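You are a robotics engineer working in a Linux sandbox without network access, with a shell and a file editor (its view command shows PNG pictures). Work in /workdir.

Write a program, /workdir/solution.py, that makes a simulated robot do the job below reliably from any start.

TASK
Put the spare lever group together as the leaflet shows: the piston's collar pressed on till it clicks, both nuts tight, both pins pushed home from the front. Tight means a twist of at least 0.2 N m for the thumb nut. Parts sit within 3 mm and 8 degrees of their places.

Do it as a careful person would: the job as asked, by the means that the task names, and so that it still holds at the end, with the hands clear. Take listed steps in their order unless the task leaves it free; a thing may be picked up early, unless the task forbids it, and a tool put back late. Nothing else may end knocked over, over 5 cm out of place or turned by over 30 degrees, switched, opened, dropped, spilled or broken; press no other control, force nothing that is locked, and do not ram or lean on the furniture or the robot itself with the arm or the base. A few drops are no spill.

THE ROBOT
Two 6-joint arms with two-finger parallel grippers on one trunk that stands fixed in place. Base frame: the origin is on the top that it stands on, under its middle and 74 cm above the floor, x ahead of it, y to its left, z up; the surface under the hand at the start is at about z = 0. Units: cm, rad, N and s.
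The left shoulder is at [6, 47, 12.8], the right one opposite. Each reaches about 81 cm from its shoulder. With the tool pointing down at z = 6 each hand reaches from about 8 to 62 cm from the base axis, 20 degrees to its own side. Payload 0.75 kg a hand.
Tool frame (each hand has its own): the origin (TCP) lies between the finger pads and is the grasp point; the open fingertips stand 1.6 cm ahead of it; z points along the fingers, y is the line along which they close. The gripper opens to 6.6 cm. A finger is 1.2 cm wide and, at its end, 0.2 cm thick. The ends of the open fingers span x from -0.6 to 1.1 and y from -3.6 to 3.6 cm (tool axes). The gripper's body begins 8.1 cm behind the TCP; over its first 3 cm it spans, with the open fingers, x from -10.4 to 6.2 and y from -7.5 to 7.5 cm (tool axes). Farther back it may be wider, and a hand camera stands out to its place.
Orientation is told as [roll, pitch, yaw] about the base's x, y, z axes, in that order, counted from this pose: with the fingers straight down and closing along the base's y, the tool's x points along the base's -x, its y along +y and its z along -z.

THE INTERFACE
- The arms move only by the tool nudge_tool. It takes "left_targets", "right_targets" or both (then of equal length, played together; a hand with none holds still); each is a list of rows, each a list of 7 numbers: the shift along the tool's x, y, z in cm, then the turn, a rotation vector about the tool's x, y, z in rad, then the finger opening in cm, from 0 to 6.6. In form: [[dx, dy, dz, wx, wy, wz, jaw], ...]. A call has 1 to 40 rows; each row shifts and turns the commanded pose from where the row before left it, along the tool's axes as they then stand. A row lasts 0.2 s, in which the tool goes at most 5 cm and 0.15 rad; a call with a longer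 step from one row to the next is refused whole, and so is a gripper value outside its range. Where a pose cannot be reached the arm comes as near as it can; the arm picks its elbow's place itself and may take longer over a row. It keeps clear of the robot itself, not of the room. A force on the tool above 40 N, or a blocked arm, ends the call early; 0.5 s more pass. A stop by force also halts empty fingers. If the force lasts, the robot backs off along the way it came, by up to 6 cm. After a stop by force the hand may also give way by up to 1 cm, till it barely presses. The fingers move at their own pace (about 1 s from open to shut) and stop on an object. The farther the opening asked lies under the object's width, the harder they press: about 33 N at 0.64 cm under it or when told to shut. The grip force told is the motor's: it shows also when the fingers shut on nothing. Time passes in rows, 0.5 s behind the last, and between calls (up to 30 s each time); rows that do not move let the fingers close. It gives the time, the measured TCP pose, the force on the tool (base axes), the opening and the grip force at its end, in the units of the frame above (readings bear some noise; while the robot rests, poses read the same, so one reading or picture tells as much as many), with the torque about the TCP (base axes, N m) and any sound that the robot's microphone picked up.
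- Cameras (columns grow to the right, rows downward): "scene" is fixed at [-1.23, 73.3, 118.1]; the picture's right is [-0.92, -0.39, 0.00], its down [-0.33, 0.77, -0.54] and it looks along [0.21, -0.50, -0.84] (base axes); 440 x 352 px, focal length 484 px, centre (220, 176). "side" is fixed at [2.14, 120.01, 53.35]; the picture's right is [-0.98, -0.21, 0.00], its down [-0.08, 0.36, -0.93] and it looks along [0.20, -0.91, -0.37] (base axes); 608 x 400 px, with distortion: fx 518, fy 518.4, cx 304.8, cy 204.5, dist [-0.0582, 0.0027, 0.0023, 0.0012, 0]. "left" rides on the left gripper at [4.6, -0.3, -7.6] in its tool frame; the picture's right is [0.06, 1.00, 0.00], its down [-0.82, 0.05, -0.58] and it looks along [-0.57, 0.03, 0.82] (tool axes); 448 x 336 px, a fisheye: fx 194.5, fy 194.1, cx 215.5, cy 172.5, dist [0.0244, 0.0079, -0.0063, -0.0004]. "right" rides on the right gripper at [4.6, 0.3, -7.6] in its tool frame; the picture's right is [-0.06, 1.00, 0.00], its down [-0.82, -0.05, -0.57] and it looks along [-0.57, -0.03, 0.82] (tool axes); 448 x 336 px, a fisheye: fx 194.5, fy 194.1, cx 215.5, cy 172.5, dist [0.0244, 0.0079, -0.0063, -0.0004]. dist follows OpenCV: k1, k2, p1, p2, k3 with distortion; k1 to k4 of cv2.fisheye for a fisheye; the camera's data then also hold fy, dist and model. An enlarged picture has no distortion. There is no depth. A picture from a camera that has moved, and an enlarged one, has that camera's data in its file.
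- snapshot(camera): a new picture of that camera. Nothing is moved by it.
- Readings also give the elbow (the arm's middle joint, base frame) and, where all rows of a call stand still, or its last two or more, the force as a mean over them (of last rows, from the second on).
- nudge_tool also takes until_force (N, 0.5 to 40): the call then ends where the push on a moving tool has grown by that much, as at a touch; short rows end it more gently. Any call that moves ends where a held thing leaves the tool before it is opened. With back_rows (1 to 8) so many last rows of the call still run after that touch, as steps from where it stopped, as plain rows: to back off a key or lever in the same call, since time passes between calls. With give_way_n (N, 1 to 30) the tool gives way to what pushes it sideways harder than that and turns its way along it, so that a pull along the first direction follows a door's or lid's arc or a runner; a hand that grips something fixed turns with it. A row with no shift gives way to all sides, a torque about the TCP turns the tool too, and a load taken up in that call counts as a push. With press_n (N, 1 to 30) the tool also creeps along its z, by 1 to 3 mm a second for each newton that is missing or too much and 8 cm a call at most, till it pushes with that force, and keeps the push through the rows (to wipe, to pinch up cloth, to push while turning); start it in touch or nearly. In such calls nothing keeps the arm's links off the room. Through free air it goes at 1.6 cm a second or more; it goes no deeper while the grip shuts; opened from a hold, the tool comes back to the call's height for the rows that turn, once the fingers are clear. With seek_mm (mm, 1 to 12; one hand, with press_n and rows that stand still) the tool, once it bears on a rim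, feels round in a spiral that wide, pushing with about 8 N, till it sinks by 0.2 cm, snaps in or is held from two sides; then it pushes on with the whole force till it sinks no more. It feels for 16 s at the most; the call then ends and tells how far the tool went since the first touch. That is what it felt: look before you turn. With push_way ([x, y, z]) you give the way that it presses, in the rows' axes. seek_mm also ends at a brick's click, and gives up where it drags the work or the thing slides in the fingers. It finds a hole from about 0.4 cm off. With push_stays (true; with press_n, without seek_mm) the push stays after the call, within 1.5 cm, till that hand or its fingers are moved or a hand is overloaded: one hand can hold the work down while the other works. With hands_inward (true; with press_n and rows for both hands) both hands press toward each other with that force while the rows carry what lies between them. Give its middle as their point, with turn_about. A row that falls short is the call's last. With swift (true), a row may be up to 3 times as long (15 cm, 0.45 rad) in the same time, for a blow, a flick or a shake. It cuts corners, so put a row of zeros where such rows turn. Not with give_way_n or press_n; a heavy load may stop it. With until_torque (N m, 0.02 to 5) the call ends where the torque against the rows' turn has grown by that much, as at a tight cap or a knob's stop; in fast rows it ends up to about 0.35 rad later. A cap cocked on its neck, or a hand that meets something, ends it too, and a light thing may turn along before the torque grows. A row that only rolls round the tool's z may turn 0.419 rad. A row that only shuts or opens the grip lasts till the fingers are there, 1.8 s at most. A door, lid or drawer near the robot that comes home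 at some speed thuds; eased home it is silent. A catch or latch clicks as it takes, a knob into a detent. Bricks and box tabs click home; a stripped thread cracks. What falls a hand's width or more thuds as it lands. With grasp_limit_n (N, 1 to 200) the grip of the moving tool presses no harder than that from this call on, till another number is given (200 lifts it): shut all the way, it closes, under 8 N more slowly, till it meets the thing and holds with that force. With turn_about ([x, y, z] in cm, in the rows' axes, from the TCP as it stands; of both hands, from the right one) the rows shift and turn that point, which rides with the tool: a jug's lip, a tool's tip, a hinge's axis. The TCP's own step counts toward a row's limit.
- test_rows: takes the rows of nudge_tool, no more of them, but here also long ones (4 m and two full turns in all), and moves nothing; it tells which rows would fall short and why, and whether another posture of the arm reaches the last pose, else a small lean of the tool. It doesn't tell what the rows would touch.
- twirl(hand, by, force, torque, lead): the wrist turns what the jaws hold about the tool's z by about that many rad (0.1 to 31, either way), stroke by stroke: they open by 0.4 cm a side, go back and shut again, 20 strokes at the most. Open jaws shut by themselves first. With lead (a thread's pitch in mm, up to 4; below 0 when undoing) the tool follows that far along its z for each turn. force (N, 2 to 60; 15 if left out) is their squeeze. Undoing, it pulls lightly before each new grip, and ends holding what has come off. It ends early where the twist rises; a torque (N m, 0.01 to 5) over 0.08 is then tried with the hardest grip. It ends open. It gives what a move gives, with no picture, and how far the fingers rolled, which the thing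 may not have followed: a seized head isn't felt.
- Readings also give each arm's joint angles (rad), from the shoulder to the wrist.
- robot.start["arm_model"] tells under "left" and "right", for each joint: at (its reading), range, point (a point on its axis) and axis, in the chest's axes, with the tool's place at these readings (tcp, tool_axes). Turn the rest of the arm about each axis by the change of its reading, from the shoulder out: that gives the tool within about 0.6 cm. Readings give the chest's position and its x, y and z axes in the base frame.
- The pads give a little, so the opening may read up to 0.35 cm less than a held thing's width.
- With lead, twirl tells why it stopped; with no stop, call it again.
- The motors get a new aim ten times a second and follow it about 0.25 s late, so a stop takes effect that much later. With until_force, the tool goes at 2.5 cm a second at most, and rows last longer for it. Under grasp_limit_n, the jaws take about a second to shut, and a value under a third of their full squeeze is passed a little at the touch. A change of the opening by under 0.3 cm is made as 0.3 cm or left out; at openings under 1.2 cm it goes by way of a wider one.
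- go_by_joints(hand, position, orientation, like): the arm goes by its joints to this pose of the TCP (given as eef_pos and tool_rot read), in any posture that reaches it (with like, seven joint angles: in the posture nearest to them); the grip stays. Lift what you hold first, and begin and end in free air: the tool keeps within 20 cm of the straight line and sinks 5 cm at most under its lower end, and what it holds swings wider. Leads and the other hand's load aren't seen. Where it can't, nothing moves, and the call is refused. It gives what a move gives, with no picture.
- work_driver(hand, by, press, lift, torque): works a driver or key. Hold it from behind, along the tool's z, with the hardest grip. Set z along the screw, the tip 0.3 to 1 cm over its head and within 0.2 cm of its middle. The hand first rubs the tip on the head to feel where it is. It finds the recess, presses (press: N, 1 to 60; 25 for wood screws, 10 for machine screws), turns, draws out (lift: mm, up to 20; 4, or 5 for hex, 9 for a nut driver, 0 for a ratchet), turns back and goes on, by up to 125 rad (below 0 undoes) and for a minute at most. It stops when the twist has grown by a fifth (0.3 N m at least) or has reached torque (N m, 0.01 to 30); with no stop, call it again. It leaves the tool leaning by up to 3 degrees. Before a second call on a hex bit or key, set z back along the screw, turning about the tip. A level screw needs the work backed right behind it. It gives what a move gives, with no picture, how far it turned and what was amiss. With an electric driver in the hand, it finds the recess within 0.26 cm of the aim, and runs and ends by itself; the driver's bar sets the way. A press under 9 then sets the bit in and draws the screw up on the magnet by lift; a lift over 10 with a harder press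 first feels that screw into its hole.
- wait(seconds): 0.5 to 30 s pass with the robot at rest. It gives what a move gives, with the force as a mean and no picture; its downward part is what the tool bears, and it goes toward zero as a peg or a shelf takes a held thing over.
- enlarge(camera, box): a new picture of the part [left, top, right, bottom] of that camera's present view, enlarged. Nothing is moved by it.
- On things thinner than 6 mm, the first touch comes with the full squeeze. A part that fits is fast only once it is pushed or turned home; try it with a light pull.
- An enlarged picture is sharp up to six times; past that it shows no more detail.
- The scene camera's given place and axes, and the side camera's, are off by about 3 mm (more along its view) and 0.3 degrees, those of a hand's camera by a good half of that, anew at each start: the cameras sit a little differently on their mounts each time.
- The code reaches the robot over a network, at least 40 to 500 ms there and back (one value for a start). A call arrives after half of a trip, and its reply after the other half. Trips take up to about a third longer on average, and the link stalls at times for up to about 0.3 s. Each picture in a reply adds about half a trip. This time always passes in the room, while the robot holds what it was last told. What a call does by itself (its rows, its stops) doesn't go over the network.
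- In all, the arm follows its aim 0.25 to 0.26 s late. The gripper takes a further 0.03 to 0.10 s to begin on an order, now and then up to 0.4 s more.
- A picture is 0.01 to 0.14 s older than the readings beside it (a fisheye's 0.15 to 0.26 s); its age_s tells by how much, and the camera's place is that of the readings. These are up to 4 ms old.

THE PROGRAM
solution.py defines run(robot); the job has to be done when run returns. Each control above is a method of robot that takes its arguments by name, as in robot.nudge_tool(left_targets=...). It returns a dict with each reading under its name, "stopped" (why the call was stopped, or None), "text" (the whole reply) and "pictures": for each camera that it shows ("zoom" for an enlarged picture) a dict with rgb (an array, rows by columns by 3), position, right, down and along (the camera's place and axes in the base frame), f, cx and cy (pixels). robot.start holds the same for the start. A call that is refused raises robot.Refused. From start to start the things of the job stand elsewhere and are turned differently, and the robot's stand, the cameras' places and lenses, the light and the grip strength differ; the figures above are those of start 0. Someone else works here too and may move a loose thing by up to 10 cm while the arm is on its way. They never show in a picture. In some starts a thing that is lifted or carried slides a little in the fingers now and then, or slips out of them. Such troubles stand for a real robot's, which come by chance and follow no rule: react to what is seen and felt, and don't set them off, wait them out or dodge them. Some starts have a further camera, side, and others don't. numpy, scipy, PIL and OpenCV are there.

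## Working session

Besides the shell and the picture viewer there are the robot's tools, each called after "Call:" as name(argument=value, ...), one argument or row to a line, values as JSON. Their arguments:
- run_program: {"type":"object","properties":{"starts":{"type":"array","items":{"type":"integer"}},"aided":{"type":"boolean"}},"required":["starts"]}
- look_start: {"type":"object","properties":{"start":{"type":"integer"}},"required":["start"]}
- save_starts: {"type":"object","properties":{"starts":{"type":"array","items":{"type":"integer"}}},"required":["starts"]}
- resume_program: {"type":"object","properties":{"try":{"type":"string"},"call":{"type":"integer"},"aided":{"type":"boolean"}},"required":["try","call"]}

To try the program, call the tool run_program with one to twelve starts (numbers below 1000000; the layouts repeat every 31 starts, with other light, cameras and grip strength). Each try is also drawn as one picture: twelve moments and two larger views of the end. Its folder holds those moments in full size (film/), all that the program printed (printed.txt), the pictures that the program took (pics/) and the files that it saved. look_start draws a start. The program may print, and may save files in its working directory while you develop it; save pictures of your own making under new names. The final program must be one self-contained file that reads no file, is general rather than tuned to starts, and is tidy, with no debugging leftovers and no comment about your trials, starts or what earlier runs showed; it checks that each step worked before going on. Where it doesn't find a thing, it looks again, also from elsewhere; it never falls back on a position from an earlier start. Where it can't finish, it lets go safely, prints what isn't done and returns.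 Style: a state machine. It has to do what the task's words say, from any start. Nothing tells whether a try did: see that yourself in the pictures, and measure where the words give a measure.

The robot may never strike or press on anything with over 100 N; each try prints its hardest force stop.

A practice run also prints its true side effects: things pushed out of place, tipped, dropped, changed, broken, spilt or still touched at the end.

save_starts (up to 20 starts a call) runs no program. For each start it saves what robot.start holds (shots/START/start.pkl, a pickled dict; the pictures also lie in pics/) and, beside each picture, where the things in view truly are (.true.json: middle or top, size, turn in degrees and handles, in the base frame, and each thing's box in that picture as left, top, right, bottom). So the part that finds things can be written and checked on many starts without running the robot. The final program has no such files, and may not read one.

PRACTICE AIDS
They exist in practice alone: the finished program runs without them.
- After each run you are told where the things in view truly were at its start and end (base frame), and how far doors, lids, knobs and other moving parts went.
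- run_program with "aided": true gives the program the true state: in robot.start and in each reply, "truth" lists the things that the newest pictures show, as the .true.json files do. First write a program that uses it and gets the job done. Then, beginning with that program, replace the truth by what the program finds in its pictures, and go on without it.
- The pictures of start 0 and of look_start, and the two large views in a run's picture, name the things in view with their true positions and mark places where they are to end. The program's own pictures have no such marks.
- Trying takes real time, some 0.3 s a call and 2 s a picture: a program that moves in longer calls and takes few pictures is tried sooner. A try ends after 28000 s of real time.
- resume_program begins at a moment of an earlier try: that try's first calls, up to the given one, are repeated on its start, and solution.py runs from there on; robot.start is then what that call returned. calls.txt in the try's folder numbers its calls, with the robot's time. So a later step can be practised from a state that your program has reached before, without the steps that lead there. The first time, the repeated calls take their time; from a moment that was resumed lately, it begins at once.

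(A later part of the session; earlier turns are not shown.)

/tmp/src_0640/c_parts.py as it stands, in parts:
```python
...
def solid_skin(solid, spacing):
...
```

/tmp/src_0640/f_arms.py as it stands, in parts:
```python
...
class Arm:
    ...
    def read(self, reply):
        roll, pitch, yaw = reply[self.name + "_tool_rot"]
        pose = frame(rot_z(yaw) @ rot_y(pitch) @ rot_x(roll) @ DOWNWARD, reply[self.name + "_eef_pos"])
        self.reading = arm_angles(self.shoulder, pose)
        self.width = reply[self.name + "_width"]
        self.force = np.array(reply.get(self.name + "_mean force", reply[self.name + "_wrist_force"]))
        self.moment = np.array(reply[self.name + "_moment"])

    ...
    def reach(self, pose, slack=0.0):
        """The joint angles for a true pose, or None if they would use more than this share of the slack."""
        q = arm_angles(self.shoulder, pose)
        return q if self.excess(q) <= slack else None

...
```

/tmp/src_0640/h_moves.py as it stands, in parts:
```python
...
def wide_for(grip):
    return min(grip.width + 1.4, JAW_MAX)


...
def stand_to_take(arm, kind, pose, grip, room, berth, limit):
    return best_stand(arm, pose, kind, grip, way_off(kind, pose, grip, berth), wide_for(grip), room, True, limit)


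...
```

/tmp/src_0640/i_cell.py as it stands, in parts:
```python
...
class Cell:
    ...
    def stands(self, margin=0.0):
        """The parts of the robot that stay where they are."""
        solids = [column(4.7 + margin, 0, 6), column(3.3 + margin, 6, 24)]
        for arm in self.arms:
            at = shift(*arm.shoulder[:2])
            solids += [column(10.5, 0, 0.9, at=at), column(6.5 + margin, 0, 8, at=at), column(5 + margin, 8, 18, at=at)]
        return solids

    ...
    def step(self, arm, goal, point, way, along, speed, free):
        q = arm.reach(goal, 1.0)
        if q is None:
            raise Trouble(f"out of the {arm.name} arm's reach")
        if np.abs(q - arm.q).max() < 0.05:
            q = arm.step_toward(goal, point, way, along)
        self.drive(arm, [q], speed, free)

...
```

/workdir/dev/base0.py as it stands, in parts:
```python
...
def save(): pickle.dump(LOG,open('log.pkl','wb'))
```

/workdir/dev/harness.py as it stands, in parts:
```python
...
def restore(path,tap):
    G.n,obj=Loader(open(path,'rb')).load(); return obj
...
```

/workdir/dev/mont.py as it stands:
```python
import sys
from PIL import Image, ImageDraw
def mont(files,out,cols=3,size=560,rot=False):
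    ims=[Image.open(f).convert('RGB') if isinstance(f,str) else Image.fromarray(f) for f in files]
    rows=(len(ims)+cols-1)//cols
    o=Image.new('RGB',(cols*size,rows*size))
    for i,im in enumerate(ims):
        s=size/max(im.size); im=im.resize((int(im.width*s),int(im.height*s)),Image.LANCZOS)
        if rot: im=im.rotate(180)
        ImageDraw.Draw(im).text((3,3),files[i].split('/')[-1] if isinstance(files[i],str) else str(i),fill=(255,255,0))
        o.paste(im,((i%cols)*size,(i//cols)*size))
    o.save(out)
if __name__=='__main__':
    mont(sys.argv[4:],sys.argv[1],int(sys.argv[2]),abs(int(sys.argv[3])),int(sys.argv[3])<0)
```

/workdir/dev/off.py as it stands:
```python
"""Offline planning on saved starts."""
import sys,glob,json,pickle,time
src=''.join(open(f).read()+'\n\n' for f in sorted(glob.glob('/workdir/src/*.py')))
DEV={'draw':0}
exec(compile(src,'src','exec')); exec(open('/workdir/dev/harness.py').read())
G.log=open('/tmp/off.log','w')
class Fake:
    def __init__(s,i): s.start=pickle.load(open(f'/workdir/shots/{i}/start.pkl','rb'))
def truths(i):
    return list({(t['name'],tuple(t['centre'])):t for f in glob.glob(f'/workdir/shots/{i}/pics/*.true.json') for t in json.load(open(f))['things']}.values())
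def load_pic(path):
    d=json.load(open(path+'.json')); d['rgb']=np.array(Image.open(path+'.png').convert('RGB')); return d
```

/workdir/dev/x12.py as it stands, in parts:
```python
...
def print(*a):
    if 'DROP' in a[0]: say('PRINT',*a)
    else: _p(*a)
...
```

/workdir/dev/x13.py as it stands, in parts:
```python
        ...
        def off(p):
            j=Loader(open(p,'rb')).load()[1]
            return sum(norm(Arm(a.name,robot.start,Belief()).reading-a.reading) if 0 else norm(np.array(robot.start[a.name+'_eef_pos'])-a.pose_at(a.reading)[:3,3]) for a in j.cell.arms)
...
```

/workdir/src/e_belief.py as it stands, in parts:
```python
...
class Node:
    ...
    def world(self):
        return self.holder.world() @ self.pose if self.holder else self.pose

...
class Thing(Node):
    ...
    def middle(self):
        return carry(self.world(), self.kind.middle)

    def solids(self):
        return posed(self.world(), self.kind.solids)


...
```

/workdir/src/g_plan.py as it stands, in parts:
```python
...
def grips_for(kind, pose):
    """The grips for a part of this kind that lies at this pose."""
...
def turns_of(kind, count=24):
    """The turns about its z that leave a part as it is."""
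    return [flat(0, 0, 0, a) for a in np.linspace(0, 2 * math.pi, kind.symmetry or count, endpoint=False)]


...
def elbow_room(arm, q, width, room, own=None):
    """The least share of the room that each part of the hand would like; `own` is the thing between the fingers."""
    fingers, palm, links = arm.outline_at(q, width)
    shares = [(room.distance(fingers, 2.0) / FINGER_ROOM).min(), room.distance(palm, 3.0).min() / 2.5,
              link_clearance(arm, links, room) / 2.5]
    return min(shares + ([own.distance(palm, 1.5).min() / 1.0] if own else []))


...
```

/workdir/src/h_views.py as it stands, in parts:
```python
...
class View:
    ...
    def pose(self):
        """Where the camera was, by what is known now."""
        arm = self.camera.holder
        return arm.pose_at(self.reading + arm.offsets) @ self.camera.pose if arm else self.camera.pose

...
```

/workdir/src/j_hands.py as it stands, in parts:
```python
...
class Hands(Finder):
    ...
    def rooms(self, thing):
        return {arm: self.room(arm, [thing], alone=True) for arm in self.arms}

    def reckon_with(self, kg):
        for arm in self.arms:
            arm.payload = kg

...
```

Call:
resume_program(
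  try="069_start255",
  call=256,
  aided=true,
)

```text
start 255: the program ran to its end; ended at 456 s after 48 calls; force stops 0; side effects: none; picture: runs/072_start255/film.png
truly, at the start (base frame, cm): spare group head middle [38.2, -10.4, 7.9], turned -2.0 degrees; cylinder liner middle [20.1, -7.7, 3.2], turned 103.0 degrees; piston middle [47.6, 24.2, 6.4], turned -82.0 degrees; piston seal middle [35.1, 18.2, 0.4], turned 108.0 degrees; piston seal middle [36.8, 26.3, 0.4], turned 78.0 degrees; spacer ring middle [24.6, 9.3, 0.4], turned -165.0 degrees; cylinder cover middle [36.3, -29.2, 2.3], turned -90.0 degrees; hand lever middle [47.9, -35.7, 3.9], turned -90.0 degrees; cross pin middle [39.3, -38.6, 3.4], turned -90.0 degrees; cross pin middle [39.3, -43.6, 3.4], turned -90.0 degrees; piston collar middle [38.1, 4.8, 0.8], turned -103.0 degrees; thumb nut middle [29.1, -36.3, 1.6], turned -150.0 degrees; thumb nut middle [29.7, -46.2, 1.6], turned 47.0 degrees; crank nut middle [41.6, 43.4, 16.3], turned -90.0 degrees; mill hopper middle [41.6, 43.4, 11.5], turned -90.0 degrees; mill crank middle [41.6, 39.2, 16.3], turned -90.0 degrees
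truly, at the end (base frame, cm): spare group head middle [38.2, -10.4, 7.9], turned -2.0 degrees; cylinder liner middle [34.2, -10.2, 6.4], turned 106.0 degrees; piston middle [34.1, -10.2, 9.4], turned 178.0 degrees; piston seal middle [35.1, 18.2, 0.4], turned 108.0 degrees; piston seal middle [34.1, -10.2, 5.7], turned 153.0 degrees; spacer ring middle [24.6, 9.3, 0.4], turned -165.0 degrees; cylinder cover middle [36.3, -29.2, 2.3], turned -90.0 degrees; hand lever middle [47.9, -35.7, 3.9], turned -90.0 degrees; cross pin middle [39.3, -38.6, 3.4], turned -90.0 degrees; piston collar middle [38.1, 4.8, 0.8], turned -103.0 degrees; thumb nut middle [29.1, -36.3, 1.6], turned -150.0 degrees; thumb nut middle [29.7, -46.2, 1.6], turned 47.0 degrees; crank nut middle [41.6, 43.4, 16.3], turned -90.0 degrees; mill crank middle [41.6, 39.2, 16.3], turned -90.0 degrees; mill hopper middle [41.6, 43.4, 11.5], turned -90.0 degrees; ring burr middle [41.6, 43.4, 8.0], turned -90.0 degrees
[304] Not done: put the spacer ring on; put the second seal on; put the collar on; press the collar till it cli
calls 304 t 455.7 real 150 cpu 4
```

Call:
resume_program(
  try="069_start260",
  call=199,
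  aided=true,
)

```text
start 260: the program ran to its end; ended at 308 s after 43 calls; force stops 0; side effects: none; picture: runs/073_start260/film.png
truly, at the start (base frame, cm): spare group head middle [39.3, 6.4, 7.9], turned -74.0 degrees; cylinder liner middle [29.6, 23.5, 3.2], turned 173.0 degrees; piston middle [46.1, 31.8, 6.4], turned -139.0 degrees; piston seal middle [29.0, 37.8, 0.4], turned 118.0 degrees; piston seal middle [9.7, 15.1, 0.4], turned 73.0 degrees; spacer ring middle [24.2, 12.1, 0.4], turned -131.0 degrees; cylinder cover middle [28.6, -12.9, 2.3], turned -91.0 degrees; hand lever middle [40.0, -19.7, 3.9], turned -91.0 degrees; cross pin middle [31.4, -22.5, 3.4], turned -91.0 degrees; cross pin middle [31.3, -27.5, 3.4], turned -91.0 degrees; piston collar middle [40.7, 24.3, 0.8], turned -97.0 degrees; thumb nut middle [20.0, -21.4, 1.6], turned 146.0 degrees; thumb nut middle [21.4, -27.8, 1.6], turned -91.0 degrees; parts board middle [31.0, -19.5, 2.4], turned -91.0 degrees; mill crank middle [41.6, 49.2, 16.3], turned -90.0 degrees; lever group leaflet middle [62.0, 0.5, 13.3], turned -85.0 degrees
truly, at the end (base frame, cm): spare group head middle [39.3, 6.4, 7.9], turned -74.0 degrees; cylinder liner middle [38.1, 10.2, 6.4], turned 145.0 degrees; piston middle [38.1, 10.1, 9.4], turned 105.0 degrees; piston seal middle [29.0, 37.8, 0.4], turned 118.0 degrees; piston seal middle [38.1, 10.2, 5.9], turned 31.0 degrees; spacer ring middle [24.2, 12.1, 0.4], turned -131.0 degrees; cylinder cover middle [28.6, -12.9, 2.3], turned -91.0 degrees; hand lever middle [40.0, -19.7, 3.9], turned -91.0 degrees; cross pin middle [31.4, -22.5, 3.4], turned -91.0 degrees; cross pin middle [31.3, -27.5, 3.4], turned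 -91.0 degrees; piston collar middle [40.7, 24.3, 0.8], turned -97.0 degrees; thumb nut middle [20.0, -21.4, 1.6], turned 146.0 degrees; thumb nut middle [21.4, -27.8, 1.6], turned -91.0 degrees; lever group leaflet middle [62.0, 0.5, 13.3], turned -85.0 degrees; parts board middle [31.0, -19.5, 2.4], turned -91.0 degrees; mill crank middle [41.6, 49.2, 16.3], turned -90.0 degrees
[242] Not done: put the spacer ring on; put the second seal on; put the collar on; press the collar till it cli
calls 242 t 308.1 real 109 cpu 4
```

Call:
resume_program(
  try="069_start258",
  call=496,
  aided=true,
)

```text
start 258: the program ran to its end; ended at 732 s after 54 calls; force stops 0; side effects: lg collar was dropped, not set down; lg spacer was dropped, not set down; picture: runs/074_start258/film.png
truly, at the start (base frame, cm): spare group head middle [36.3, 4.2, 7.9], turned -90.0 degrees; cylinder liner middle [44.6, 23.1, 3.2], turned 109.0 degrees; piston middle [44.7, 34.3, 6.4], turned -83.0 degrees; piston seal middle [13.1, 35.5, 0.4], turned -31.0 degrees; piston seal middle [23.8, 10.5, 0.4], turned -175.0 degrees; spacer ring middle [22.0, 21.5, 0.4], turned 154.0 degrees; cylinder cover middle [30.3, -17.8, 2.3], turned -111.0 degrees; hand lever middle [38.6, -28.2, 3.9], turned -111.0 degrees; cross pin middle [29.5, -27.7, 3.4], turned -111.0 degrees; cross pin middle [27.7, -32.4, 3.4], turned -111.0 degrees; piston collar middle [33.5, 23.2, 0.8], turned -76.0 degrees; thumb nut middle [20.5, -23.6, 1.6], turned -111.0 degrees; thumb nut middle [18.8, -30.2, 1.6], turned -149.0 degrees; parts board middle [30.2, -24.8, 2.4], turned -111.0 degrees; lever group leaflet middle [64.0, 4.4, 13.3], turned -90.0 degrees
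truly, at the end (base frame, cm): spare group head middle [36.3, 4.2, 7.9], turned -90.0 degrees; cylinder liner middle [36.3, 8.2, 6.4], turned -148.0 degrees; piston middle [36.3, 8.2, 9.4], turned 90.0 degrees; piston seal middle [36.3, 8.3, 5.8], turned -159.0 degrees; piston seal middle [36.3, 8.2, 4.2], turned -179.0 degrees; spacer ring middle [36.3, 8.3, 5.0], turned 89.0 degrees; cylinder cover middle [30.3, -17.8, 2.3], turned -111.0 degrees; hand lever middle [38.6, -28.2, 3.9], turned -111.0 degrees; cross pin middle [29.5, -27.7, 3.4], turned -111.0 degrees; cross pin middle [27.7, -32.4, 3.4], turned -111.0 degrees; piston collar middle [36.3, 8.2, 7.2], turned -106.0 degrees; thumb nut middle [20.5, -23.6, 1.6], turned -111.0 degrees; thumb nut middle [18.8, -30.2, 1.6], turned -149.0 degrees; lever group leaflet middle [64.0, 4.4, 13.3], turned -90.0 degrees; parts board middle [30.2, -24.8, 2.4], turned -111.0 degrees; mill crank middle [41.6, 49.2, 16.3], turned -90.0 degrees
[550] Not done: press the collar till it clicks; put the cover on; turn the piston rod into line; put the lever
calls 550 t 731.9 real 244 cpu 6
```

Call:
resume_program(
  try="069_start257",
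  call=222,
  aided=true,
)

```text
start 257: the program ran to its end; ended at 398 s after 50 calls; force stops 0; side effects: none; picture: runs/075_start257/film.png
truly, at the start (base frame, cm): spare group head middle [32.7, -6.7, 7.9], turned -84.0 degrees; cylinder liner middle [19.4, 9.4, 3.2], turned 123.0 degrees; piston middle [39.7, 23.3, 6.4], turned -118.0 degrees; piston seal middle [19.2, -1.9, 0.4], turned -154.0 degrees; piston seal middle [10.3, 25.7, 0.4], turned -172.0 degrees; spacer ring middle [48.1, -1.4, 0.4], turned 65.0 degrees; cylinder cover middle [30.1, -25.4, 2.3], turned -89.0 degrees; hand lever middle [41.7, -31.7, 3.9], turned -89.0 degrees; cross pin middle [33.2, -34.8, 3.4], turned -89.0 degrees; cross pin middle [33.3, -39.8, 3.4], turned -89.0 degrees; piston collar middle [37.6, 8.9, 0.8], turned -92.0 degrees; thumb nut middle [23.3, -34.5, 1.6], turned -89.0 degrees; thumb nut middle [23.4, -40.5, 1.6], turned -89.0 degrees; crank nut middle [41.6, 43.4, 16.3], turned -90.0 degrees; mill hopper middle [41.6, 43.4, 11.5], turned -90.0 degrees; mill crank middle [41.6, 39.2, 16.3], turned -90.0 degrees
truly, at the end (base frame, cm): spare group head middle [32.7, -6.7, 7.9], turned -84.0 degrees; cylinder liner middle [32.3, -2.8, 6.4], turned 96.0 degrees; piston middle [32.3, -2.7, 9.4], turned 96.0 degrees; piston seal middle [32.3, -2.7, 5.2], turned -106.0 degrees; piston seal middle [10.3, 25.7, 0.4], turned -172.0 degrees; spacer ring middle [48.1, -1.4, 0.4], turned 65.0 degrees; cylinder cover middle [30.1, -25.4, 2.3], turned -89.0 degrees; hand lever middle [41.7, -31.7, 3.9], turned -89.0 degrees; cross pin middle [33.2, -34.8, 3.4], turned -89.0 degrees; cross pin middle [33.3, -39.8, 3.4], turned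 -89.0 degrees; piston collar middle [37.6, 8.9, 0.8], turned -92.0 degrees; thumb nut middle [23.3, -34.5, 1.6], turned -89.0 degrees; thumb nut middle [23.4, -40.5, 1.6], turned -89.0 degrees; crank nut middle [41.6, 43.4, 16.3], turned -90.0 degrees; mill crank middle [41.6, 39.2, 16.3], turned -90.0 degrees; mill hopper middle [41.6, 43.4, 11.5], turned -90.0 degrees
[272] Not done: put the spacer ring on; put the second seal on; put the collar on; press the collar till it cli
calls 272 t 397.4 real 137 cpu 6
```

Call:
resume_program(
  try="069_start261",
  call=296,
  aided=true,
)

```text
start 261: the program ran to its end; ended at 513 s after 74 calls; force stops 0; side effects: none; picture: runs/076_start261/film.png
truly, at the start (base frame, cm): spare group head middle [40.4, -1.2, 7.9], turned -140.0 degrees; cylinder liner middle [20.6, 3.1, 3.2], turned -57.0 degrees; piston middle [47.5, 25.6, 6.4], turned -84.0 degrees; piston seal middle [38.3, 35.8, 0.4], turned -99.0 degrees; piston seal middle [23.2, 31.4, 0.4], turned 175.0 degrees; spacer ring middle [46.4, 17.0, 0.4], turned 76.0 degrees; cylinder cover middle [24.3, -21.4, 2.3], turned -95.0 degrees; hand lever middle [35.2, -28.9, 3.9], turned -95.0 degrees; cross pin middle [26.4, -31.1, 3.4], turned -95.0 degrees; cross pin middle [26.0, -36.1, 3.4], turned -95.0 degrees; piston collar middle [35.0, 19.5, 0.8], turned 141.0 degrees; thumb nut middle [16.6, -29.8, 1.6], turned -95.0 degrees; thumb nut middle [16.1, -35.8, 1.6], turned -95.0 degrees; parts board middle [26.2, -28.0, 2.4], turned -95.0 degrees; lever group leaflet middle [63.9, -1.7, 13.3], turned -90.0 degrees; mill crank middle [41.6, 44.2, 16.3], turned -90.0 degrees
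truly, at the end (base frame, cm): spare group head middle [40.4, -1.2, 7.9], turned -140.0 degrees; cylinder liner middle [43.4, 1.5, 6.4], turned -29.0 degrees; piston middle [43.4, 1.5, 9.4], turned -139.0 degrees; piston seal middle [38.3, 35.8, 0.4], turned -99.0 degrees; piston seal middle [43.4, 1.5, 5.6], turned -72.0 degrees; spacer ring middle [43.4, 1.4, 6.4], turned -167.0 degrees; cylinder cover middle [24.3, -21.4, 2.3], turned -95.0 degrees; hand lever middle [35.2, -28.9, 3.9], turned -95.0 degrees; cross pin middle [26.4, -31.1, 3.4], turned -95.0 degrees; cross pin middle [26.0, -36.1, 3.4], turned -95.0 degrees; piston collar middle [34.9, 19.6, 0.8], turned 141.0 degrees; thumb nut middle [16.6, -29.8, 1.6], turned -95.0 degrees; thumb nut middle [16.1, -35.8, 1.6], turned -95.0 degrees; lever group leaflet middle [63.9, -1.7, 13.3], turned -90.0 degrees; parts board middle [26.2, -28.0, 2.4], turned -95.0 degrees; mill crank middle [41.6, 44.2, 16.3], turned -90.0 degrees
[370] Not done: put the second seal on; put the collar on; press the collar till it clicks; put the cover on; t
calls 370 t 512.6 real 184 cpu 14
```

Call:
resume_program(
  try="069_start259",
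  call=195,
  aided=true,
)

```text
start 259: the program ran to its end; ended at 425 s after 43 calls; force stops 0; side effects: none; picture: runs/077_start259/film.png
truly, at the start (base frame, cm): spare group head middle [36.6, 6.1, 7.9], turned -93.0 degrees; cylinder liner middle [23.1, 9.8, 3.2], turned 133.0 degrees; piston middle [47.5, 33.5, 6.4], turned -79.0 degrees; piston seal middle [17.4, 31.2, 0.4], turned -158.0 degrees; piston seal middle [37.0, 33.2, 0.4], turned 134.0 degrees; spacer ring middle [49.0, 16.5, 0.4], turned 136.0 degrees; cylinder cover middle [31.5, -17.6, 2.3], turned -121.0 degrees; hand lever middle [37.9, -29.2, 3.9], turned -121.0 degrees; cross pin middle [29.1, -27.2, 3.4], turned -121.0 degrees; cross pin middle [26.5, -31.5, 3.4], turned -121.0 degrees; piston collar middle [27.3, 26.7, 0.8], turned -60.0 degrees; thumb nut middle [20.9, -21.7, 1.6], turned -121.0 degrees; thumb nut middle [17.2, -28.3, 1.6], turned -85.0 degrees; parts board middle [30.3, -24.5, 2.4], turned -121.0 degrees; lever group leaflet middle [64.1, 1.7, 13.3], turned -89.0 degrees
truly, at the end (base frame, cm): spare group head middle [36.6, 6.1, 7.9], turned -93.0 degrees; cylinder liner middle [36.8, 10.1, 6.4], turned 132.0 degrees; piston middle [36.7, 10.1, 9.4], turned 87.0 degrees; piston seal middle [36.8, 10.1, 5.7], turned -94.0 degrees; piston seal middle [37.0, 33.2, 0.4], turned 134.0 degrees; spacer ring middle [49.0, 16.5, 0.4], turned 136.0 degrees; cylinder cover middle [31.5, -17.6, 2.3], turned -121.0 degrees; hand lever middle [37.9, -29.2, 3.9], turned -121.0 degrees; cross pin middle [29.1, -27.2, 3.4], turned -121.0 degrees; cross pin middle [26.5, -31.5, 3.4], turned -121.0 degrees; piston collar middle [27.3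, 26.7, 0.8], turned -60.0 degrees; thumb nut middle [20.9, -21.7, 1.6], turned -121.0 degrees; thumb nut middle [17.2, -28.3, 1.6], turned -85.0 degrees; lever group leaflet middle [64.1, 1.7, 13.3], turned -89.0 degrees; parts board middle [30.3, -24.5, 2.4], turned -121.0 degrees; mill crank middle [41.6, 49.2, 16.3], turned -90.0 degrees
[238] Not done: put the spacer ring on; put the second seal on; put the collar on; press the collar till it cli
calls 238 t 423.9 real 149 cpu 5
```

```bash
cd /workdir && for r in runs/07[1-7]_*; do echo == $r; grep -a -E "likeliest|see (seal|spacer|collar)|PLAN|PRINT T|spot_perched" $r/log.txt | cut -c1-200 | head -9; done; grep -a " w " runs/071_start252/log.txt | grep -a grasp | cut -c1-200
```

```text
== runs/071_start252
 175  228.1    spot_perched(left,seal)
 176  228.1        likeliest 3067 [([29.0, 5.1, 1.2], 0)] cpu 0.1
 177  228.1       see seal OK score 0.69 n 263 chi 0.7 off [-0.16  0.19  0.07] [1.  0.2 0.1] sd 0.34 err [ 0.46 -0.09 -0.11] tilt 1.0/180 yaw -0.0/133.0 cpu 0.1
 182  244.6      see seal OK score 0.88 n 342 chi 0.8 off [ 0.05 -0.05  0.06] [0.2 0.4 0. ] sd 0.15 err [ 0.5  -0.14 -0.15] tilt 0.7/180 yaw -0.0/133.0 cpu 0.1
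 184  248.8      see seal OK score 0.77 n 675 chi 3.3 off [ 0.03  0.04 -0.11] [0.  0.2 0. ] sd 0.12 err [ 0.47 -0.15 -0.13] tilt 0.6/180 yaw -0.0/133.0 cpu 0.3
 190  257.9     see seal OK score 0.74 n 623 chi 4.4 off [0.06 0.19 0.05] [-0.   0.9 -0.1] sd 0.13 err [ 0.54 -0.12 -0.11] tilt 0.4/179 yaw 179.8/137.0 cpu 0.3
 190  257.9  PLAN left cost 5.11 grip 3.14 RELAY
 194  267.6     see seal OK score 0.72 n 627 chi 0.3 off [0.01 0.02 0.  ] [-0.4  0.1 -0. ] sd 0.07 err [ 0.45 -0.07 -0.08] tilt 0.5/179 yaw -60.1/-103.0 cpu 0.2
 201  275.9     see seal OK score 0.76 n 556 chi 2.1 off [ 0.14 -0.08  0.08] [-0.1 -0.6 -0. ] sd 0.34 err [ 0.47 -0.08 -0.  ] tilt 0.0/180 yaw -60.0/-103.0 cpu 0.3
== runs/072_start255
 261  395.9    spot_perched(left,seal)
 262  395.9    spot_perched(right,seal)
 263  395.9        likeliest 2985 [([27.2, -2.6, 0.5], 11)] cpu 0.1
 264  395.9       see seal OK score 0.66 n 406 chi 26.8 off [-0.23  0.09  0.01] [ 16.6 -19.9 -14. ] sd 0.32 err [-0.42 -0.22 -0.2 ] tilt 18.4/162 yaw -0.8/100.0 cpu 0.2
 269  404.0      see seal OK score 0.62 n 658 chi 1.1 off [-0.09 -0.03 -0.08] [-0.1  0.1  0.1] sd 0.13 err [-0.37 -0.27 -0.17] tilt 18.4/162 yaw -0.8/100.0 cpu 0.1
 271  407.4      see seal OK score 0.60 n 900 chi 2.7 off [-0.02  0.06 -0.07] [-0.  0.  0.] sd 0.12 err [-0.35 -0.26 -0.15] tilt 18.5/162 yaw -0.8/100.0 cpu 0.3
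 278  418.2     see seal OK score 0.50 n 900 chi 2.9 off [-0.01  0.07 -0.12] [ 0.8 -0.5 -1.3] sd 0.13 err [-0.35 -0.31  0.01] tilt 19.3/162 yaw 90.0/100.0 cpu 0.3
 278  418.2  PLAN right cost 0.50 grip 0.07 home
 282  425.6     see seal OK score 0.58 n 672 chi 0.1 off [-0.    0.    0.02] [-0.1 -0.1 -0.1] sd 0.07 err [-0.44 -0.29 -0.01] tilt 0.2/179 yaw 146.8/156.0 cpu 0.1
== runs/073_start260
 204  261.9    spot_perched(left,seal)
 205  261.9        likeliest 4425 [([34.0, 9.0, 9.5], 11)] cpu 0.1
 206  261.9       see seal OK score 0.78 n 319 chi 1.4 off [-0.13 -0.06  0.23] [-0.1 -3.  -2.7] sd 0.36 err [-0.2   0.12 -0.15] tilt 7.6/8 yaw 0.1/86.0 cpu 0.2
 211  268.8      see seal OK score 0.67 n 723 chi 2.6 off [-0.04  0.03  0.04] [-1.5  0.2  0.1] sd 0.13 err [-0.16  0.08 -0.14] tilt 8.5/8 yaw 0.1/86.0 cpu 0.1
 213  271.1      see seal OK score 0.57 n 900 chi 0.6 off [-0.01  0.05  0.01] [-0.1  0.1  0.1] sd 0.11 err [-0.13  0.07 -0.14] tilt 8.6/8 yaw 0.1/86.0 cpu 0.3
 219  279.7     see seal OK score 0.55 n 900 chi 1.8 off [ 0.02  0.04 -0.11] [1.3 0.5 0.6] sd 0.13 err [-0.24  0.05 -0.04] tilt 7.7/8 yaw 0.0/86.0 cpu 0.3
 219  279.7  PLAN left cost 0.19 grip 0.07 home
 223  285.7     see seal OK score 0.62 n 563 chi 0.2 off [ 0. -0. -0.] [0.4 0.1 0.1] sd 0.07 err [-0.21  0.12 -0.02] tilt 0.5/0 yaw -43.7/42.0 cpu 0.1
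 225  287.3     see seal OK score 0.63 n 552 chi 0.0 off [ 0. -0. -0.] [0.1 0.1 0.1] sd 0.07 err [-0.13  0.07 -0.08] tilt 0.2/0 yaw -43.8/42.0 cpu 0.1
== runs/074_start258
 501  677.3    spot_perched(left,collar)
 502  677.3        likeliest 2802 [([37.7, 16.2, 0.8], 17), ([36.5, -1.5, 2.3], 29), ([36.8, 10.5, 9.9], 40)] cpu 0.1
 503  677.3       see collar REJECTED score 0.06 n 337 chi 3.1 off [-0.16 -0.03  0.04] [9.6 1.2 0.8] sd 0.34 err [ -0.58 -18.14   1.39] tilt 28.6/24 yaw 0.0/-84.0 cpu 0.4
 504  677.3       see collar REJECTED score 0.24 n 256 chi 12.2 off [-0.39  0.81  0.38] [ 4.2 -5.4 -4.9] sd 0.33 err [-0.28 -6.27  8.93] tilt 40.1/24 yaw 0.0/-84.0 cpu 0.3
 506  677.3    spot_perched(right,collar)
 507  677.3    spot_perched(scene,collar)
 508  677.3        likeliest 2778 [([37.6, 16.2, 0.8], 17), ([40.9, 13.5, 1.2], 34), ([34.3, 2.4, 1.3], 0)] cpu 0.1
 509  677.3       see collar OK score 0.80 n 285 chi 2.3 off [-0.05 -0.25  0.02] [ 6.1 -3.   2.6] sd 0.32 err [0.43 0.03 0.05] tilt 24.3/24 yaw 0.1/-84.0 cpu 0.2
 514  685.2      see collar OK score 0.86 n 267 chi 1.2 off [-0.01 -0.02  0.07] [-0.1  0.6  0.8] sd 0.20 err [ 0.44 -0.03  0.01] tilt 23.8/24 yaw 0.0/-84.0 cpu 0.1
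== runs/075_start257
 227  343.8    spot_perched(left,seal)
 230  343.8    spot_perched(right,seal)
 231  343.8       see collar OK score 0.78 n 184 chi 4.4 off [-0.09 -0.19 -0.27] [ 0.8  0.4 -0. ] sd 0.23 err [-0.43 -0.24 -0.01] tilt 0.0/0 yaw -0.0/-92.0 cpu 0.1
 231  343.8        likeliest 1290 [] cpu 0.1
 232  343.8       see spacer ring OK score 0.62 n 187 chi 4.4 off [ 0.12 -0.08 -0.13] [-0.5  1.1  0.4] sd 0.20 err [-0.5  -0.29  0.01] tilt 0.1/0 yaw -0.0/65.0 cpu 0.1
 232  343.8        likeliest 743 [] cpu 0.0
 235  343.8    spot_perched(scene,seal)
 236  343.8        likeliest 4144 [([27.8, -3.5, 9.5], 11)] cpu 0.1
 237  343.8       see seal OK score 0.71 n 386 chi 0.6 off [-0.13 -0.06  0.  ] [-2.5 -1.8  1.5] sd 0.33 err [-0.42 -0.16  0.12] tilt 8.1/172 yaw -0.0/-98.0 cpu 0.2
== runs/076_start261
 301  442.1    spot_perched(left,spacer ring)
 302  442.1        likeliest 3295 [([48.3, -4.5, 1.3], 34), ([41.7, 6.0, 9.3], 11), ([47.7, -1.5, 10.5], 40)] cpu 0.1
 303  442.1       see spacer ring REJECTED score 0.21 n 452 chi 7.5 off [ 0.46 -0.08 -0.49] [9.7 3.1 4.3] sd 0.36 err [  7.39 -12.63   8.14] tilt 11.5/31 yaw 0.0/111.0 cpu 0.5
 304  442.1       see spacer ring REJECTED score 0.01 n 311 chi 1.3 off [-0.2   0.11  0.19] [-0.  -0.1  0. ] sd 0.28 err [ 6.48 -7.79 -1.1 ] tilt 0.0/31 yaw 0.0/111.0 cpu 0.2
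 305  442.1       see spacer ring REJECTED score 0.14 n 131 chi 21.8 off [1.49 2.26 3.76] [-0.2 -0.2 -1.4] sd 1.02 err [ 6.48 -7.79 -1.1 ] tilt 0.0/31 yaw 0.0/111.0 cpu 0.3
 306  442.1    spot_perched(right,spacer ring)
 307  442.1        likeliest 7819 [([34.4, -38.8, 4.4], 23), ([28.4, -23.5, 2.8], 0), ([20.9, -23.2, 2.8], 0)] cpu 0.2
 308  442.1       see spacer ring REJECTED score 0.13 n 481 chi 0.7 off [0.04 0.01 0.06] [4.3 0.8 0.6] sd 0.32 err [  0.06 -57.7    3.26] tilt 22.9/31 yaw 0.0/111.0 cpu 0.4
 310  442.1    spot_perched(scene,spacer ring)
== runs/077_start259
 200  358.7    spot_perched(left,seal)
 201  358.7        likeliest 3691 [([32.1, 18.2, 0.7], 17)] cpu 0.1
 202  358.7       see seal OK score 0.74 n 387 chi 0.9 off [-0.1   0.02  0.11] [-4.8  0.6  0.8] sd 0.36 err [ 0.18  0.27 -0.18] tilt 22.0/158 yaw -0.1/-126.0 cpu 0.2
 207  369.3      see seal OK score 0.77 n 627 chi 1.0 off [ 0.1   0.08 -0.01] [-0.4  0.1  0. ] sd 0.14 err [ 0.22  0.27 -0.15] tilt 22.2/158 yaw -0.1/-126.0 cpu 0.2
 209  372.6      see seal OK score 0.72 n 900 chi 1.7 off [0.04 0.06 0.  ] [-0.5  0.1  0. ] sd 0.11 err [ 0.25  0.26 -0.15] tilt 22.4/158 yaw -0.1/-126.0 cpu 0.3
 216  384.0     see seal OK score 0.60 n 900 chi 2.9 off [-0.01  0.05 -0.15] [ 0.5 -1.   0.9] sd 0.13 err [ 0.27  0.29 -0.09] tilt 21.5/157 yaw -91.0/-126.0 cpu 0.4
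 216  384.0  PLAN left cost 0.45 grip 0.00 home
 220  393.4     see seal OK score 0.66 n 609 chi 0.4 off [-0.   -0.01  0.01] [ 0.2 -0.4  0.4] sd 0.07 err [ 0.38  0.21 -0.14] tilt 0.0/178 yaw -63.5/-96.0 cpu 0.1
 222  396.0     see seal OK score 0.66 n 583 chi 0.2 off [-0.   -0.    0.01] [-0.1 -0.2  0.4] sd 0.07 err [0.25 0.15 0.04] tilt 0.3/179 yaw -63.9/-96.0 cpu 0.1
 172  224.3   . nudge l 3 {'grasp_limit_n': 200} pos [33.97 11.09 21.07] F [ 0.3 -1.  -2.2] M [-0.07 -0.15  0.02] w 0.8 0.0  
 188  253.9   . nudge l 1 {'grasp_limit_n': 4.0} pos [28.2   3.7   3.12] F [ 1.2 -3.3  2.3] M [0.18 0.08 0.13] w 1.05 22.5  
 199  273.9   . nudge l 3 {'grasp_limit_n': 200} pos [12.66 15.71  2.27] F [ 0.6 -3.8 -0.7] M [0.15 0.1  0.06] w 2.44 0.0  
 211  288.3   . nudge l 1 {'grasp_limit_n': 4.0} pos [10.67 15.37  1.83] F [-0.6  3.8 -0.6] M [-0.19 -0.08 -0.01] w 4.49 2.8  
 232  315.5   . nudge l 3 {'grasp_limit_n': 200} pos [31.07 11.34 11.34] F [-1.   0.3 -1. ] M [ 0.   -0.08  0.  ] w 5.59 0.0  
```

```bash
cd /workdir && for s in 240 241 242 243 244 245 246 247 248 249 250 251; do echo == $s; grep -a -E "FELL|DROPPED|PRINT T|PLAN.*RELAY|PRINT The" runs/068_start$s/log.txt | grep -av "arm DROP" | sed 's/Trouble while trying to//; s/  */ /g' | cut -c1-170 | awk '!(($0 ~ /not found|no grip/) && seen[substr($0,index($0,"PRINT"))]++)' | tail -9; done
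```

```text
== 240
 103 115.2 DROPPED liner 7 [ 44.44 -10.07 24.84]
 112 121.7 FELL liner found calls 9 [([44.4, 2.7, 2.8], 87, [2.0, 8.8, 2.8])]
 112 121.7 PRINT put the liner in: no grip for the liner
== 241
 98 117.7 DROPPED liner 10 [45.36 -1.69 24.01]
 105 124.2 FELL liner found calls 7 [([44.5, 12.7, 2.9], 87, [-12.2, 9.4, 2.9])]
 125 171.5 PLAN left cost 0.62 grip 0.25 RELAY
 154 219.7 PLAN left cost 0.61 grip 0.01 RELAY
 184 276.4 DROPPED liner 7 [18.11 9.42 25.61]
 197 284.4 FELL liner found calls 13 [([9.5, 13.0, 2.9], 87, [-12.6, -25.5, 3.0])]
 215 327.6 PLAN left cost 0.61 grip 0.01 RELAY
== 242
 116 156.2 PRINT put the liner in: the liner is not where it was
 134 180.8 DROPPED liner 10 [30.62 0.05 25.08]
 142 189.1 FELL liner found calls 8 [([24.3, 0.2, 3.2], 0, [0.6, 19.9, 3.2])]
 156 213.7 DROPPED liner 10 [29.32 0.21 24.9 ]
 287 336.2 FELL liner LOST calls 131 [([6.8, -33.7, 2.8], 87, [-36.1, 30.2, 2.8])]
 287 336.2 PRINT put the liner in: not found: liner
== 243
 108 141.9 DROPPED liner 17 [31.71 22.76 27.88]
 234 258.4 FELL liner LOST calls 126 [([5.9, 32.3, 2.8], 87, [-22.0, -28.3, 2.7])]
 234 258.4 PRINT put the liner in: not found: liner
== 244
 140 130.7 FELL liner found calls 17 [([35.8, 27.1, 2.9], 87, [-3.2, -27.9, 3.0])]
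 156 166.9 PLAN left cost 1.57 grip 0.25 RELAY
 182 209.6 PLAN left cost 1.26 grip 0.09 RELAY
 207 253.6 DROPPED liner 22 [31.04 0.53 24.93]
 226 260.9 FELL liner found calls 19 [([30.8, 8.9, 2.9], 87, [0.9, -9.5, 2.9])]
 239 304.9 PLAN left cost 0.90 grip 0.64 RELAY
 242 314.7 PRINT put the liner in: the left arm stopped in row 11 (left hand): the held thing left the tool; the commanded pose is now the measured one
 255 335.0 PRINT put the liner in: the left arm stopped in row 10 (left hand): the force on the tool passed its limit at 40 N (the readings are from after the stop); the 
 256 339.8 PRINT put the liner in: no grip for the liner
== 245
 680 1150.8 DROPPED collar 6 [31.82 20. 19.19]
 686 1157.9 FELL collar found calls 6 [([32.1, 19.6, 0.8], 0, [12.8, 23.4, 0.8])]
 763 1299.2 DROPPED cover 10 [ 19.11 -25.92 21.21]
 775 1308.0 FELL cover found calls 12 [([20.8, -22.1, 2.3], 0, [-0.2, -17.5, 2.3])]
 790 1344.5 DROPPED cover 11 [ 18.45 -21.9 26.08]
 797 1351.5 FELL cover found calls 7 [([21.0, -21.9, 2.3], 0, [0.0, -17.3, 2.3])]
 876 1491.6 DROPPED lever 23 [25.05 -5.04 21.36]
 973 1635.5 FELL lever LOST calls 97 [([30.4, -6.8, 6.9], 87, [10.1, -2.7, 6.9])]
 973 1635.5 PRINT put the lever on: not found: lever
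== 246
 89 102.9 PRINT put the liner in: the liner is not where it was
 109 131.5 DROPPED liner 12 [29.65 23.03 27.13]
 119 137.9 FELL liner found calls 10 [([41.7, 18.1, 2.9], 87, [-12.1, 11.1, 2.9])]
 138 178.0 PLAN left cost 1.43 grip 0.25 RELAY
 165 223.5 PLAN left cost 0.65 grip 0.01 RELAY
 190 262.6 DROPPED liner 12 [20.05 8.82 25.69]
 332 369.6 FELL liner LOST calls 142 [([1.0, 11.3, 3.2], 180, [-5.8, -29.7, 3.1])]
 332 369.6 PRINT put the liner in: not found: liner
== 247
 102 166.7 DROPPED liner 7 [36.81 29.16 26.6 ]
 112 173.9 FELL liner found calls 10 [([41.4, 39.9, 2.9], 87, [-18.5, -21.7, 3.0])]
 130 223.3 PLAN left cost 2.19 grip 1.21 RELAY
 158 276.8 PLAN left cost 6.29 grip 0.25 RELAY
 158 276.8 PRINT put the liner in: the liner cannot be brought to its place in this grip
 160 283.9 PRINT put the liner in: the liner cannot be brought to its place in this grip
 162 285.4 PRINT put the liner in: the liner cannot be brought to its place in this grip
== 248
 106 145.3 DROPPED liner 14 [36.37 6.68 24.94]
 116 152.6 FELL liner found calls 10 [([50.2, 11.1, 2.9], 87, [9.6, -23.0, 3.0])]
 133 196.3 PLAN left cost 1.38 grip 1.21 RELAY
 162 251.3 PLAN left cost 1.07 grip 0.01 RELAY
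 189 311.6 DROPPED liner 8 [14.1 9.43 24.33]
 336 463.9 FELL liner LOST calls 147 [([22.0, 11.5, 4.1], 85, [9.4, 5.2, 4.1])]
 336 463.9 PRINT put the liner in: not found: liner
 470 613.9 PRINT put the liner in: the liner is not where it was
== 249
 111 126.0 DROPPED liner 7 [47.92 22.56 24.63]
 121 132.1 FELL liner found calls 10 [([50.3, 20.1, 2.9], 87, [-12.8, 23.7, 2.9])]
 137 167.0 PLAN left cost 4.20 grip 0.81 RELAY
 166 233.7 PLAN right cost 0.57 grip 0.25 RELAY
 194 284.8 PLAN right cost 0.80 grip 0.09 RELAY
== 250
 165 232.8 DROPPED liner 14 [28.43 8.79 25.62]
 173 239.1 FELL liner found calls 8 [([37.9, 26.1, 2.9], 87, [-17.2, 9.2, 3.0])]
 190 275.8 PLAN left cost 0.67 grip 0.49 RELAY
 217 326.2 PLAN left cost 2.88 grip 0.09 RELAY
 218 329.7 PRINT put the liner in: the left arm stopped in row 10 (left hand): the held thing left the tool; the commanded pose is now the measured one
 278 420.5 DROPPED piston 11 [40.82 36.49 34.43]
 301 426.8 FELL piston found calls 23 [([55.3, 26.5, 1.7], 97, [-14.5, 26.3, 1.8])]
 315 469.2 PLAN left cost 0.14 grip 0.07 RELAY
 326 487.7 PRINT put the piston in: no grip for the piston
== 251
 107 118.9 DROPPED liner 7 [37.33 28.09 27.37]
 124 126.1 FELL liner found calls 17 [([41.4, 24.0, 3.2], 0, [-2.1, -32.0, 3.2])]
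 139 154.3 DROPPED liner 5 [41.4 23.83 22.46]
 145 160.8 FELL liner found calls 6 [([48.6, 23.7, 2.9], 87, [-9.3, -31.6, 2.9])]
 145 160.8 PRINT put the liner in: no grip for the liner
```

```bash
cd /workdir && cat dev/slips.py; python3 dev/slips.py 2>&1 | cut -c1-190 | tail -60
```

```text
import glob,re,sys
for d in sorted(glob.glob('runs/0[4-9]*_start*')):
    try: L=open(d+'/log.txt',errors='replace').read().split('\n')
    except: continue
    if any('DROPPED' in l for l in L): continue
    for i,l in enumerate(L):
        if 'nudge' in l and 'held thing left' in l:
            st=next((x for x in L[i::-1] if 'STATE' in x),'')
            tr=next((x for x in L[i:] if 'TRACE' in x),'')
            if 'pull_up' in tr or 'tighten' in st: continue
            m=re.search(r'nudge (\w) (\d+).*pos \[(.*?)\].*row (\d+)',l)
            if not m: continue
            t=float(l.split()[1]); 
            g=[x for x in L[:i] if 'grasp_limit_n' in x and 'nudge' in x][-1]; tg=float(g.split()[1])
            nxt=next((x for x in L[i:] if re.search(r'STATE (fetch|check|give_up)',x)),'')
            print(d[5:],st.split('|')[1][:26].ljust(26),f'row {m.group(4)}/{m.group(2)}'.ljust(10),m.group(3).split(),f'dt {t-tg:.0f}',tr.split('TRACE')[-1][:60].split(' < ')[2:4],'thud' if 'thud' in l else '', 'calls',int(nxt.split()[0])-int(l.split()[0]) if nxt else None)
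043_start12  put the spacer ring on    row 7/9    ['23.72', '10.35', '17.07'] dt 4 []  calls 4
045_start13  put the second seal on    row 18/33  ['36.17', '26.59', '21.18'] dt 7 [] thud calls 12
045_start3  put the liner in          row 7/7    ['37.51', '19.14', '9.54'] dt 3 []  calls 5
046_start12  put the cover on          row 18/28  ['24.83', '-2.98', '20.51'] dt 6 []  calls 9
047_start10  put the collar on         row 11/18  ['34.81', '20.79', '20.54'] dt 5 [] thud calls 8
047_start5  put the spacer ring on    row 11/40  ['26.14', '30.37', '22.36'] dt 6 [] thud calls 5
047_start7  put the spacer ring on    row 4/21   ['24.15', '10.39', '11.75'] dt 5 []  calls 7
048_start11  put the piston in         row 4/4    ['36.76', '10.28', '18.68'] dt 34 ['step', 'ease']  calls 3
048_start11  put the first seal on     row 4/4    ['36.63', '10.2', '20.35'] dt 13 ['travel', 'approach']  calls 5
048_start16  put the first seal on     row 5/5    ['22.8', '15.25', '4.93'] dt 2 ['take', 'fetch']  calls 5
048_start21  put the cover on          row 11/23  ['15.27', '-7.89', '9.5'] dt 4 ['take', 'fetch']  calls 5
049_start13  put the liner in          row 8/40   ['16.78', '6.4', '23.15'] dt 5 ['travel', 'approach'] thud calls 265
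049_start15  put the spacer ring on    row 6/25   ['31.3', '16.19', '15.64'] dt 5 ['travel', 'approach']  calls 8
049_start21  put the cover on          row 9/26   ['33.69', '-15.66', '20.09'] dt 5 ['travel', 'approach'] thud calls 6
054_start66  put the spacer ring on    row 15/15  ['34.07', '11.65', '21.72'] dt 6 ['travel', 'approach']  calls 334
055_start102  put the spacer ring on    row 5/17   ['48.17', '-1.54', '16.41'] dt 5 ['travel', 'approach']  calls 10
055_start102  put the collar on         row 5/5    ['37.23', '8.63', '5.22'] dt 2 ['take', 'fetch']  calls 7
056_start111  put the lever on          row 5/23   ['39.13', '-24.12', '16.84'] dt 4 ['travel', 'approach']  calls 9
056_start112  put the second seal on    row 5/5    ['15.53', '30.29', '4.8'] dt 2 ['take', 'fetch']  calls 6
056_start112  put the cover on          row 5/5    ['26.74', '-20.38', '6.42'] dt 2 ['take', 'fetch']  calls 8
056_start123  put the lever on          row 5/40   ['40.36', '-16.53', '14.63'] dt 5 ['travel', 'approach']  calls 9
058_start147  put the cover on          row 8/30   ['29.7', '-25.11', '20.07'] dt 5 ['travel', 'approach'] thud calls 8
058_start147  put the cover on          row 7/36   ['17.79', '1.55', '18.67'] dt 5 ['travel', 'approach']  calls 6
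058_start149  put the piston in         row 4/22   ['16.24', '-4.86', '22.08'] dt 4 ['travel', 'approach']  calls 13
058_start149  put the piston in         row 9/11   ['15.51', '-4.42', '18.79'] dt 19 ['travel', 'approach'] thud calls 11
058_start150  put the cover on          row 5/5    ['27.04', '-18.21', '6.91'] dt 2 ['take', 'fetch']  calls 8
060_start155  put the collar on         row 6/22   ['34.91', '24.82', '15.1'] dt 5 ['travel', 'approach']  calls 6
060_start155  put the cover on          row 5/5    ['31.26', '-17.61', '6.83'] dt 2 ['take', 'fetch']  calls 8
060_start182  put the collar on         row 5/5    ['30.89', '12.75', '5.21'] dt 2 ['take', 'fetch']  calls 6
060_start182  put the cover on          row 5/5    ['28.01', '-17.44', '5.97'] dt 2 ['take', 'fetch']  calls 8
063_start204  put the piston in         row 5/11   ['34.12', '7.53', '28.63'] dt 14 ['step', 'settle']  calls 8
064_start222  put the spacer ring on    row 11/40  ['26.22', '30.29', '22.56'] dt 6 ['travel', 'approach'] thud calls 7
066_start228  put the lever on          row 7/7    ['39.14', '-26.63', '8.35'] dt 2 ['take', 'fetch']  calls 8
066_start229  put the piston in         row 7/7    ['45.87', '31.31', '16.72'] dt 2 ['take', 'fetch']  calls 6
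066_start231  put the collar on         row 7/25   ['45.02', '15.55', '18.26'] dt 6 ['travel', 'approach']  calls 16
```

```bash
cd /workdir && cat > dev/ng.py <<'E'
exec(open('/workdir/dev/off.py').read())
def topview(cell,out,thing=None):
    S=9; im=np.full((110*S,75*S,3),255,np.uint8)
    def px(p): return np.c_[p[:,0]*S+5*S,(55-p[:,1])*S].astype(np.int32)
    c=cell.clutter
    for i,j in np.argwhere(c.solid.any(2)):
        h=np.flatnonzero(c.solid[i,j]).max(); p=px(np.array([c.LOW+(i,j,0)]))[0]; cv2.rectangle(im,tuple(map(int,p-4)),tuple(map(int,p+4)),(255,int(220-h*7),int(220-h*7)),-1)
    for s in cell.stands(): cv2.polylines(im,[cv2.convexHull(px(solid_skin(s,1.0)))],True,(0,0,0))
    for t in cell.things:
        if t.placed:
            for s in t.solids(): cv2.polylines(im,[cv2.convexHull(px(solid_skin(s,0.5)))],True,(0,160,0) if t is thing else (0,0,255),2 if t is thing else 1)
    Image.fromarray(im).save(out)
if __name__=='__main__':
  for k,a in enumerate(sys.argv[1:]):
    job=restore('/workdir/runs/%s_start%s/ck_%s.pkl'%tuple(a.split(':')),None); cell=job.cell; thing=job.step.thing; kind=thing.kind; pose=thing.world()
    cell.reckon_with(kind.kg); rooms=cell.rooms(thing); topview(cell,f'/tmp/top{k}.png',thing)
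    print(a,kind.name,thing.middle(),'axis',pose[:3,2])
    for arm,room in rooms.items():
        out=[]
        for g in grips_for(kind,pose):
            best=None
            for turn in turns_of(kind):
                q=arm.reach(pose@turn@g.pose)
                if q is not None:
                    e=elbow_room(arm,q,wide_for(g),room)
                    if best is None or e>best: best=e
            st=stand_to_take(arm,kind,pose,g,room,None,9.0)
            out.append(('-' if best is None else f'{best:.1f}')+(f'*{st.cost:.1f}' if st else ''))
        print(' ',arm.name,' '.join(out))
E
ls runs/068_start24[047]/ck_t* runs/068_start25[01]/ck_t* | tr '\n' ' '; python3 dev/ng.py 068:240:t112 068:251:t145 068:250:t326 068:247:t112 2>&1 | tail -20
```

```text
runs/068_start240/ck_t103.pkl runs/068_start240/ck_t112.pkl runs/068_start244/ck_t123.pkl runs/068_start244/ck_t207.pkl runs/068_start244/ck_t242.pkl runs/068_start244/ck_t255.pkl runs/068_start244/ck_t256.pkl runs/068_start247/ck_t102.pkl runs/068_start247/ck_t158.pkl runs/068_start247/ck_t160.pkl runs/068_start247/ck_t162.pkl runs/068_start250/ck_t113.pkl runs/068_start250/ck_t165.pkl runs/068_start250/ck_t218.pkl runs/068_start250/ck_t278.pkl runs/068_start250/ck_t326.pkl runs/068_start250/ck_t328.pkl runs/068_start250/ck_t94.pkl runs/068_start251/ck_t107.pkl runs/068_start251/ck_t139.pkl runs/068_start251/ck_t145.pkl 068:240:t112 liner [44.47  2.79  2.88] axis [-0.37  0.93  0.05]
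  left -0.5 -0.7 -0.5 -0.5 -0.5 -0.5 -0.4 -0.5 -0.3 -0.4 -0.4 -0.3 -0.5 -0.5 - - - - - -
  right - - - - - - -2.8 -6.1 -0.6 -2.6 -0.5 -0.5 -0.5 -0.5 -0.4 -0.5 0.0 -0.4 0.5 0.1
068:251:t145 liner [37.75 51.2   2.84] axis [-1.   -0.01  0.04]
  left -0.1 -0.8 -0.1 -0.1 -0.1 -0.1 -0.1 -0.1 -0.1 -0.1 -0.1 -0.1 -0.1 -0.1 -0.4 -0.6 -0.8 -1.0 -1.5 -1.5
  right - - - - - - - - - - - - - - - - - - - -
068:250:t326 piston [55.3  25.76  1.47] axis [ 0.72 -0.68 -0.15]
  left - - - - - - - - - - -1.3 -1.5 -0.2 -0.4 -0.1 -0.1 -0.1 -0.1 -0.1 -0.1 - - - - - - - - - - - - -1.1 -1.3 -0.1 -0.3 -0.1 -0.1 -0.1 -0.1
  right - - - - - - - - - - - - - - - - - - - - - - - - - - - - - - - - - - - - - - - -
Traceback (most recent call last):
  File "/workdir/dev/ng.py", line 15, in <module>
    job=restore('/workdir/runs/%s_start%s/ck_%s.pkl'%tuple(a.split(':')),None); cell=job.cell; thing=job.step.thing; kind=thing.kind; pose=thing.world()
  File "<string>", line 106, in restore
FileNotFoundError: [Errno 2] No such file or directory: '/workdir/runs/068_start247/ck_t112.pkl'
```

```bash
cd /workdir && python3 dev/mont.py /tmp/m.png 3 640 /tmp/top0.png /tmp/top1.png /tmp/top2.png; grep -a -n "^ *14[0-5] " runs/068_start251/log.txt | cut -c1-200 | tail -30
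```

```text
381: 145  160.8  PRINT Trouble while trying to put the liner in: no grip for the liner
382: 145  160.8  STATE recover | put the liner in | real 310 cpu 51
383: 145  160.8  check_load(left,_)
384: 145  160.8  retreat(left)
385: 145  160.8  check_load(right,_)
386: 145  160.8  retreat(right)
387: 145  160.8  STATE fetch | put the liner in | real 310 cpu 51
388: 145  160.8  STATE make_room | put the liner in | real 390 cpu 71
389: 145  160.8  TRACE make_room
390: 145  160.8  CHECKPOINT t145 145
391: 145  160.8  PRINT Trouble while trying to put the liner in: no grip for the liner
392: 145  160.8  STATE recover | put the liner in | real 390 cpu 71
393: 145  160.8  check_load(left,_)
394: 145  160.8  retreat(left)
395: 145  160.8  check_load(right,_)
396: 145  160.8  retreat(right)
397: 145  160.8  STATE fetch | put the liner in | real 390 cpu 71
398: 145  160.8  STATE make_room | put the liner in | real 456 cpu 90
399: 145  160.8  TRACE make_room
400: 145  160.8  CHECKPOINT t145 145
401: 145  160.8  PRINT Trouble while trying to put the liner in: no grip for the liner
402: 145  160.8  STATE recover | put the liner in | real 456 cpu 90
403: 145  160.8  check_load(left,_)
404: 145  160.8  retreat(left)
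405: 145  160.8  check_load(right,_)
406: 145  160.8  retreat(right)
407: 145  160.8  STATE give_up | put the liner in | real 456 cpu 90
408: 145  160.8  STATE finish | put the liner in | real 456 cpu 90
409: 145  160.8  park(left)
410: 145  160.8   travel(left,_)
```

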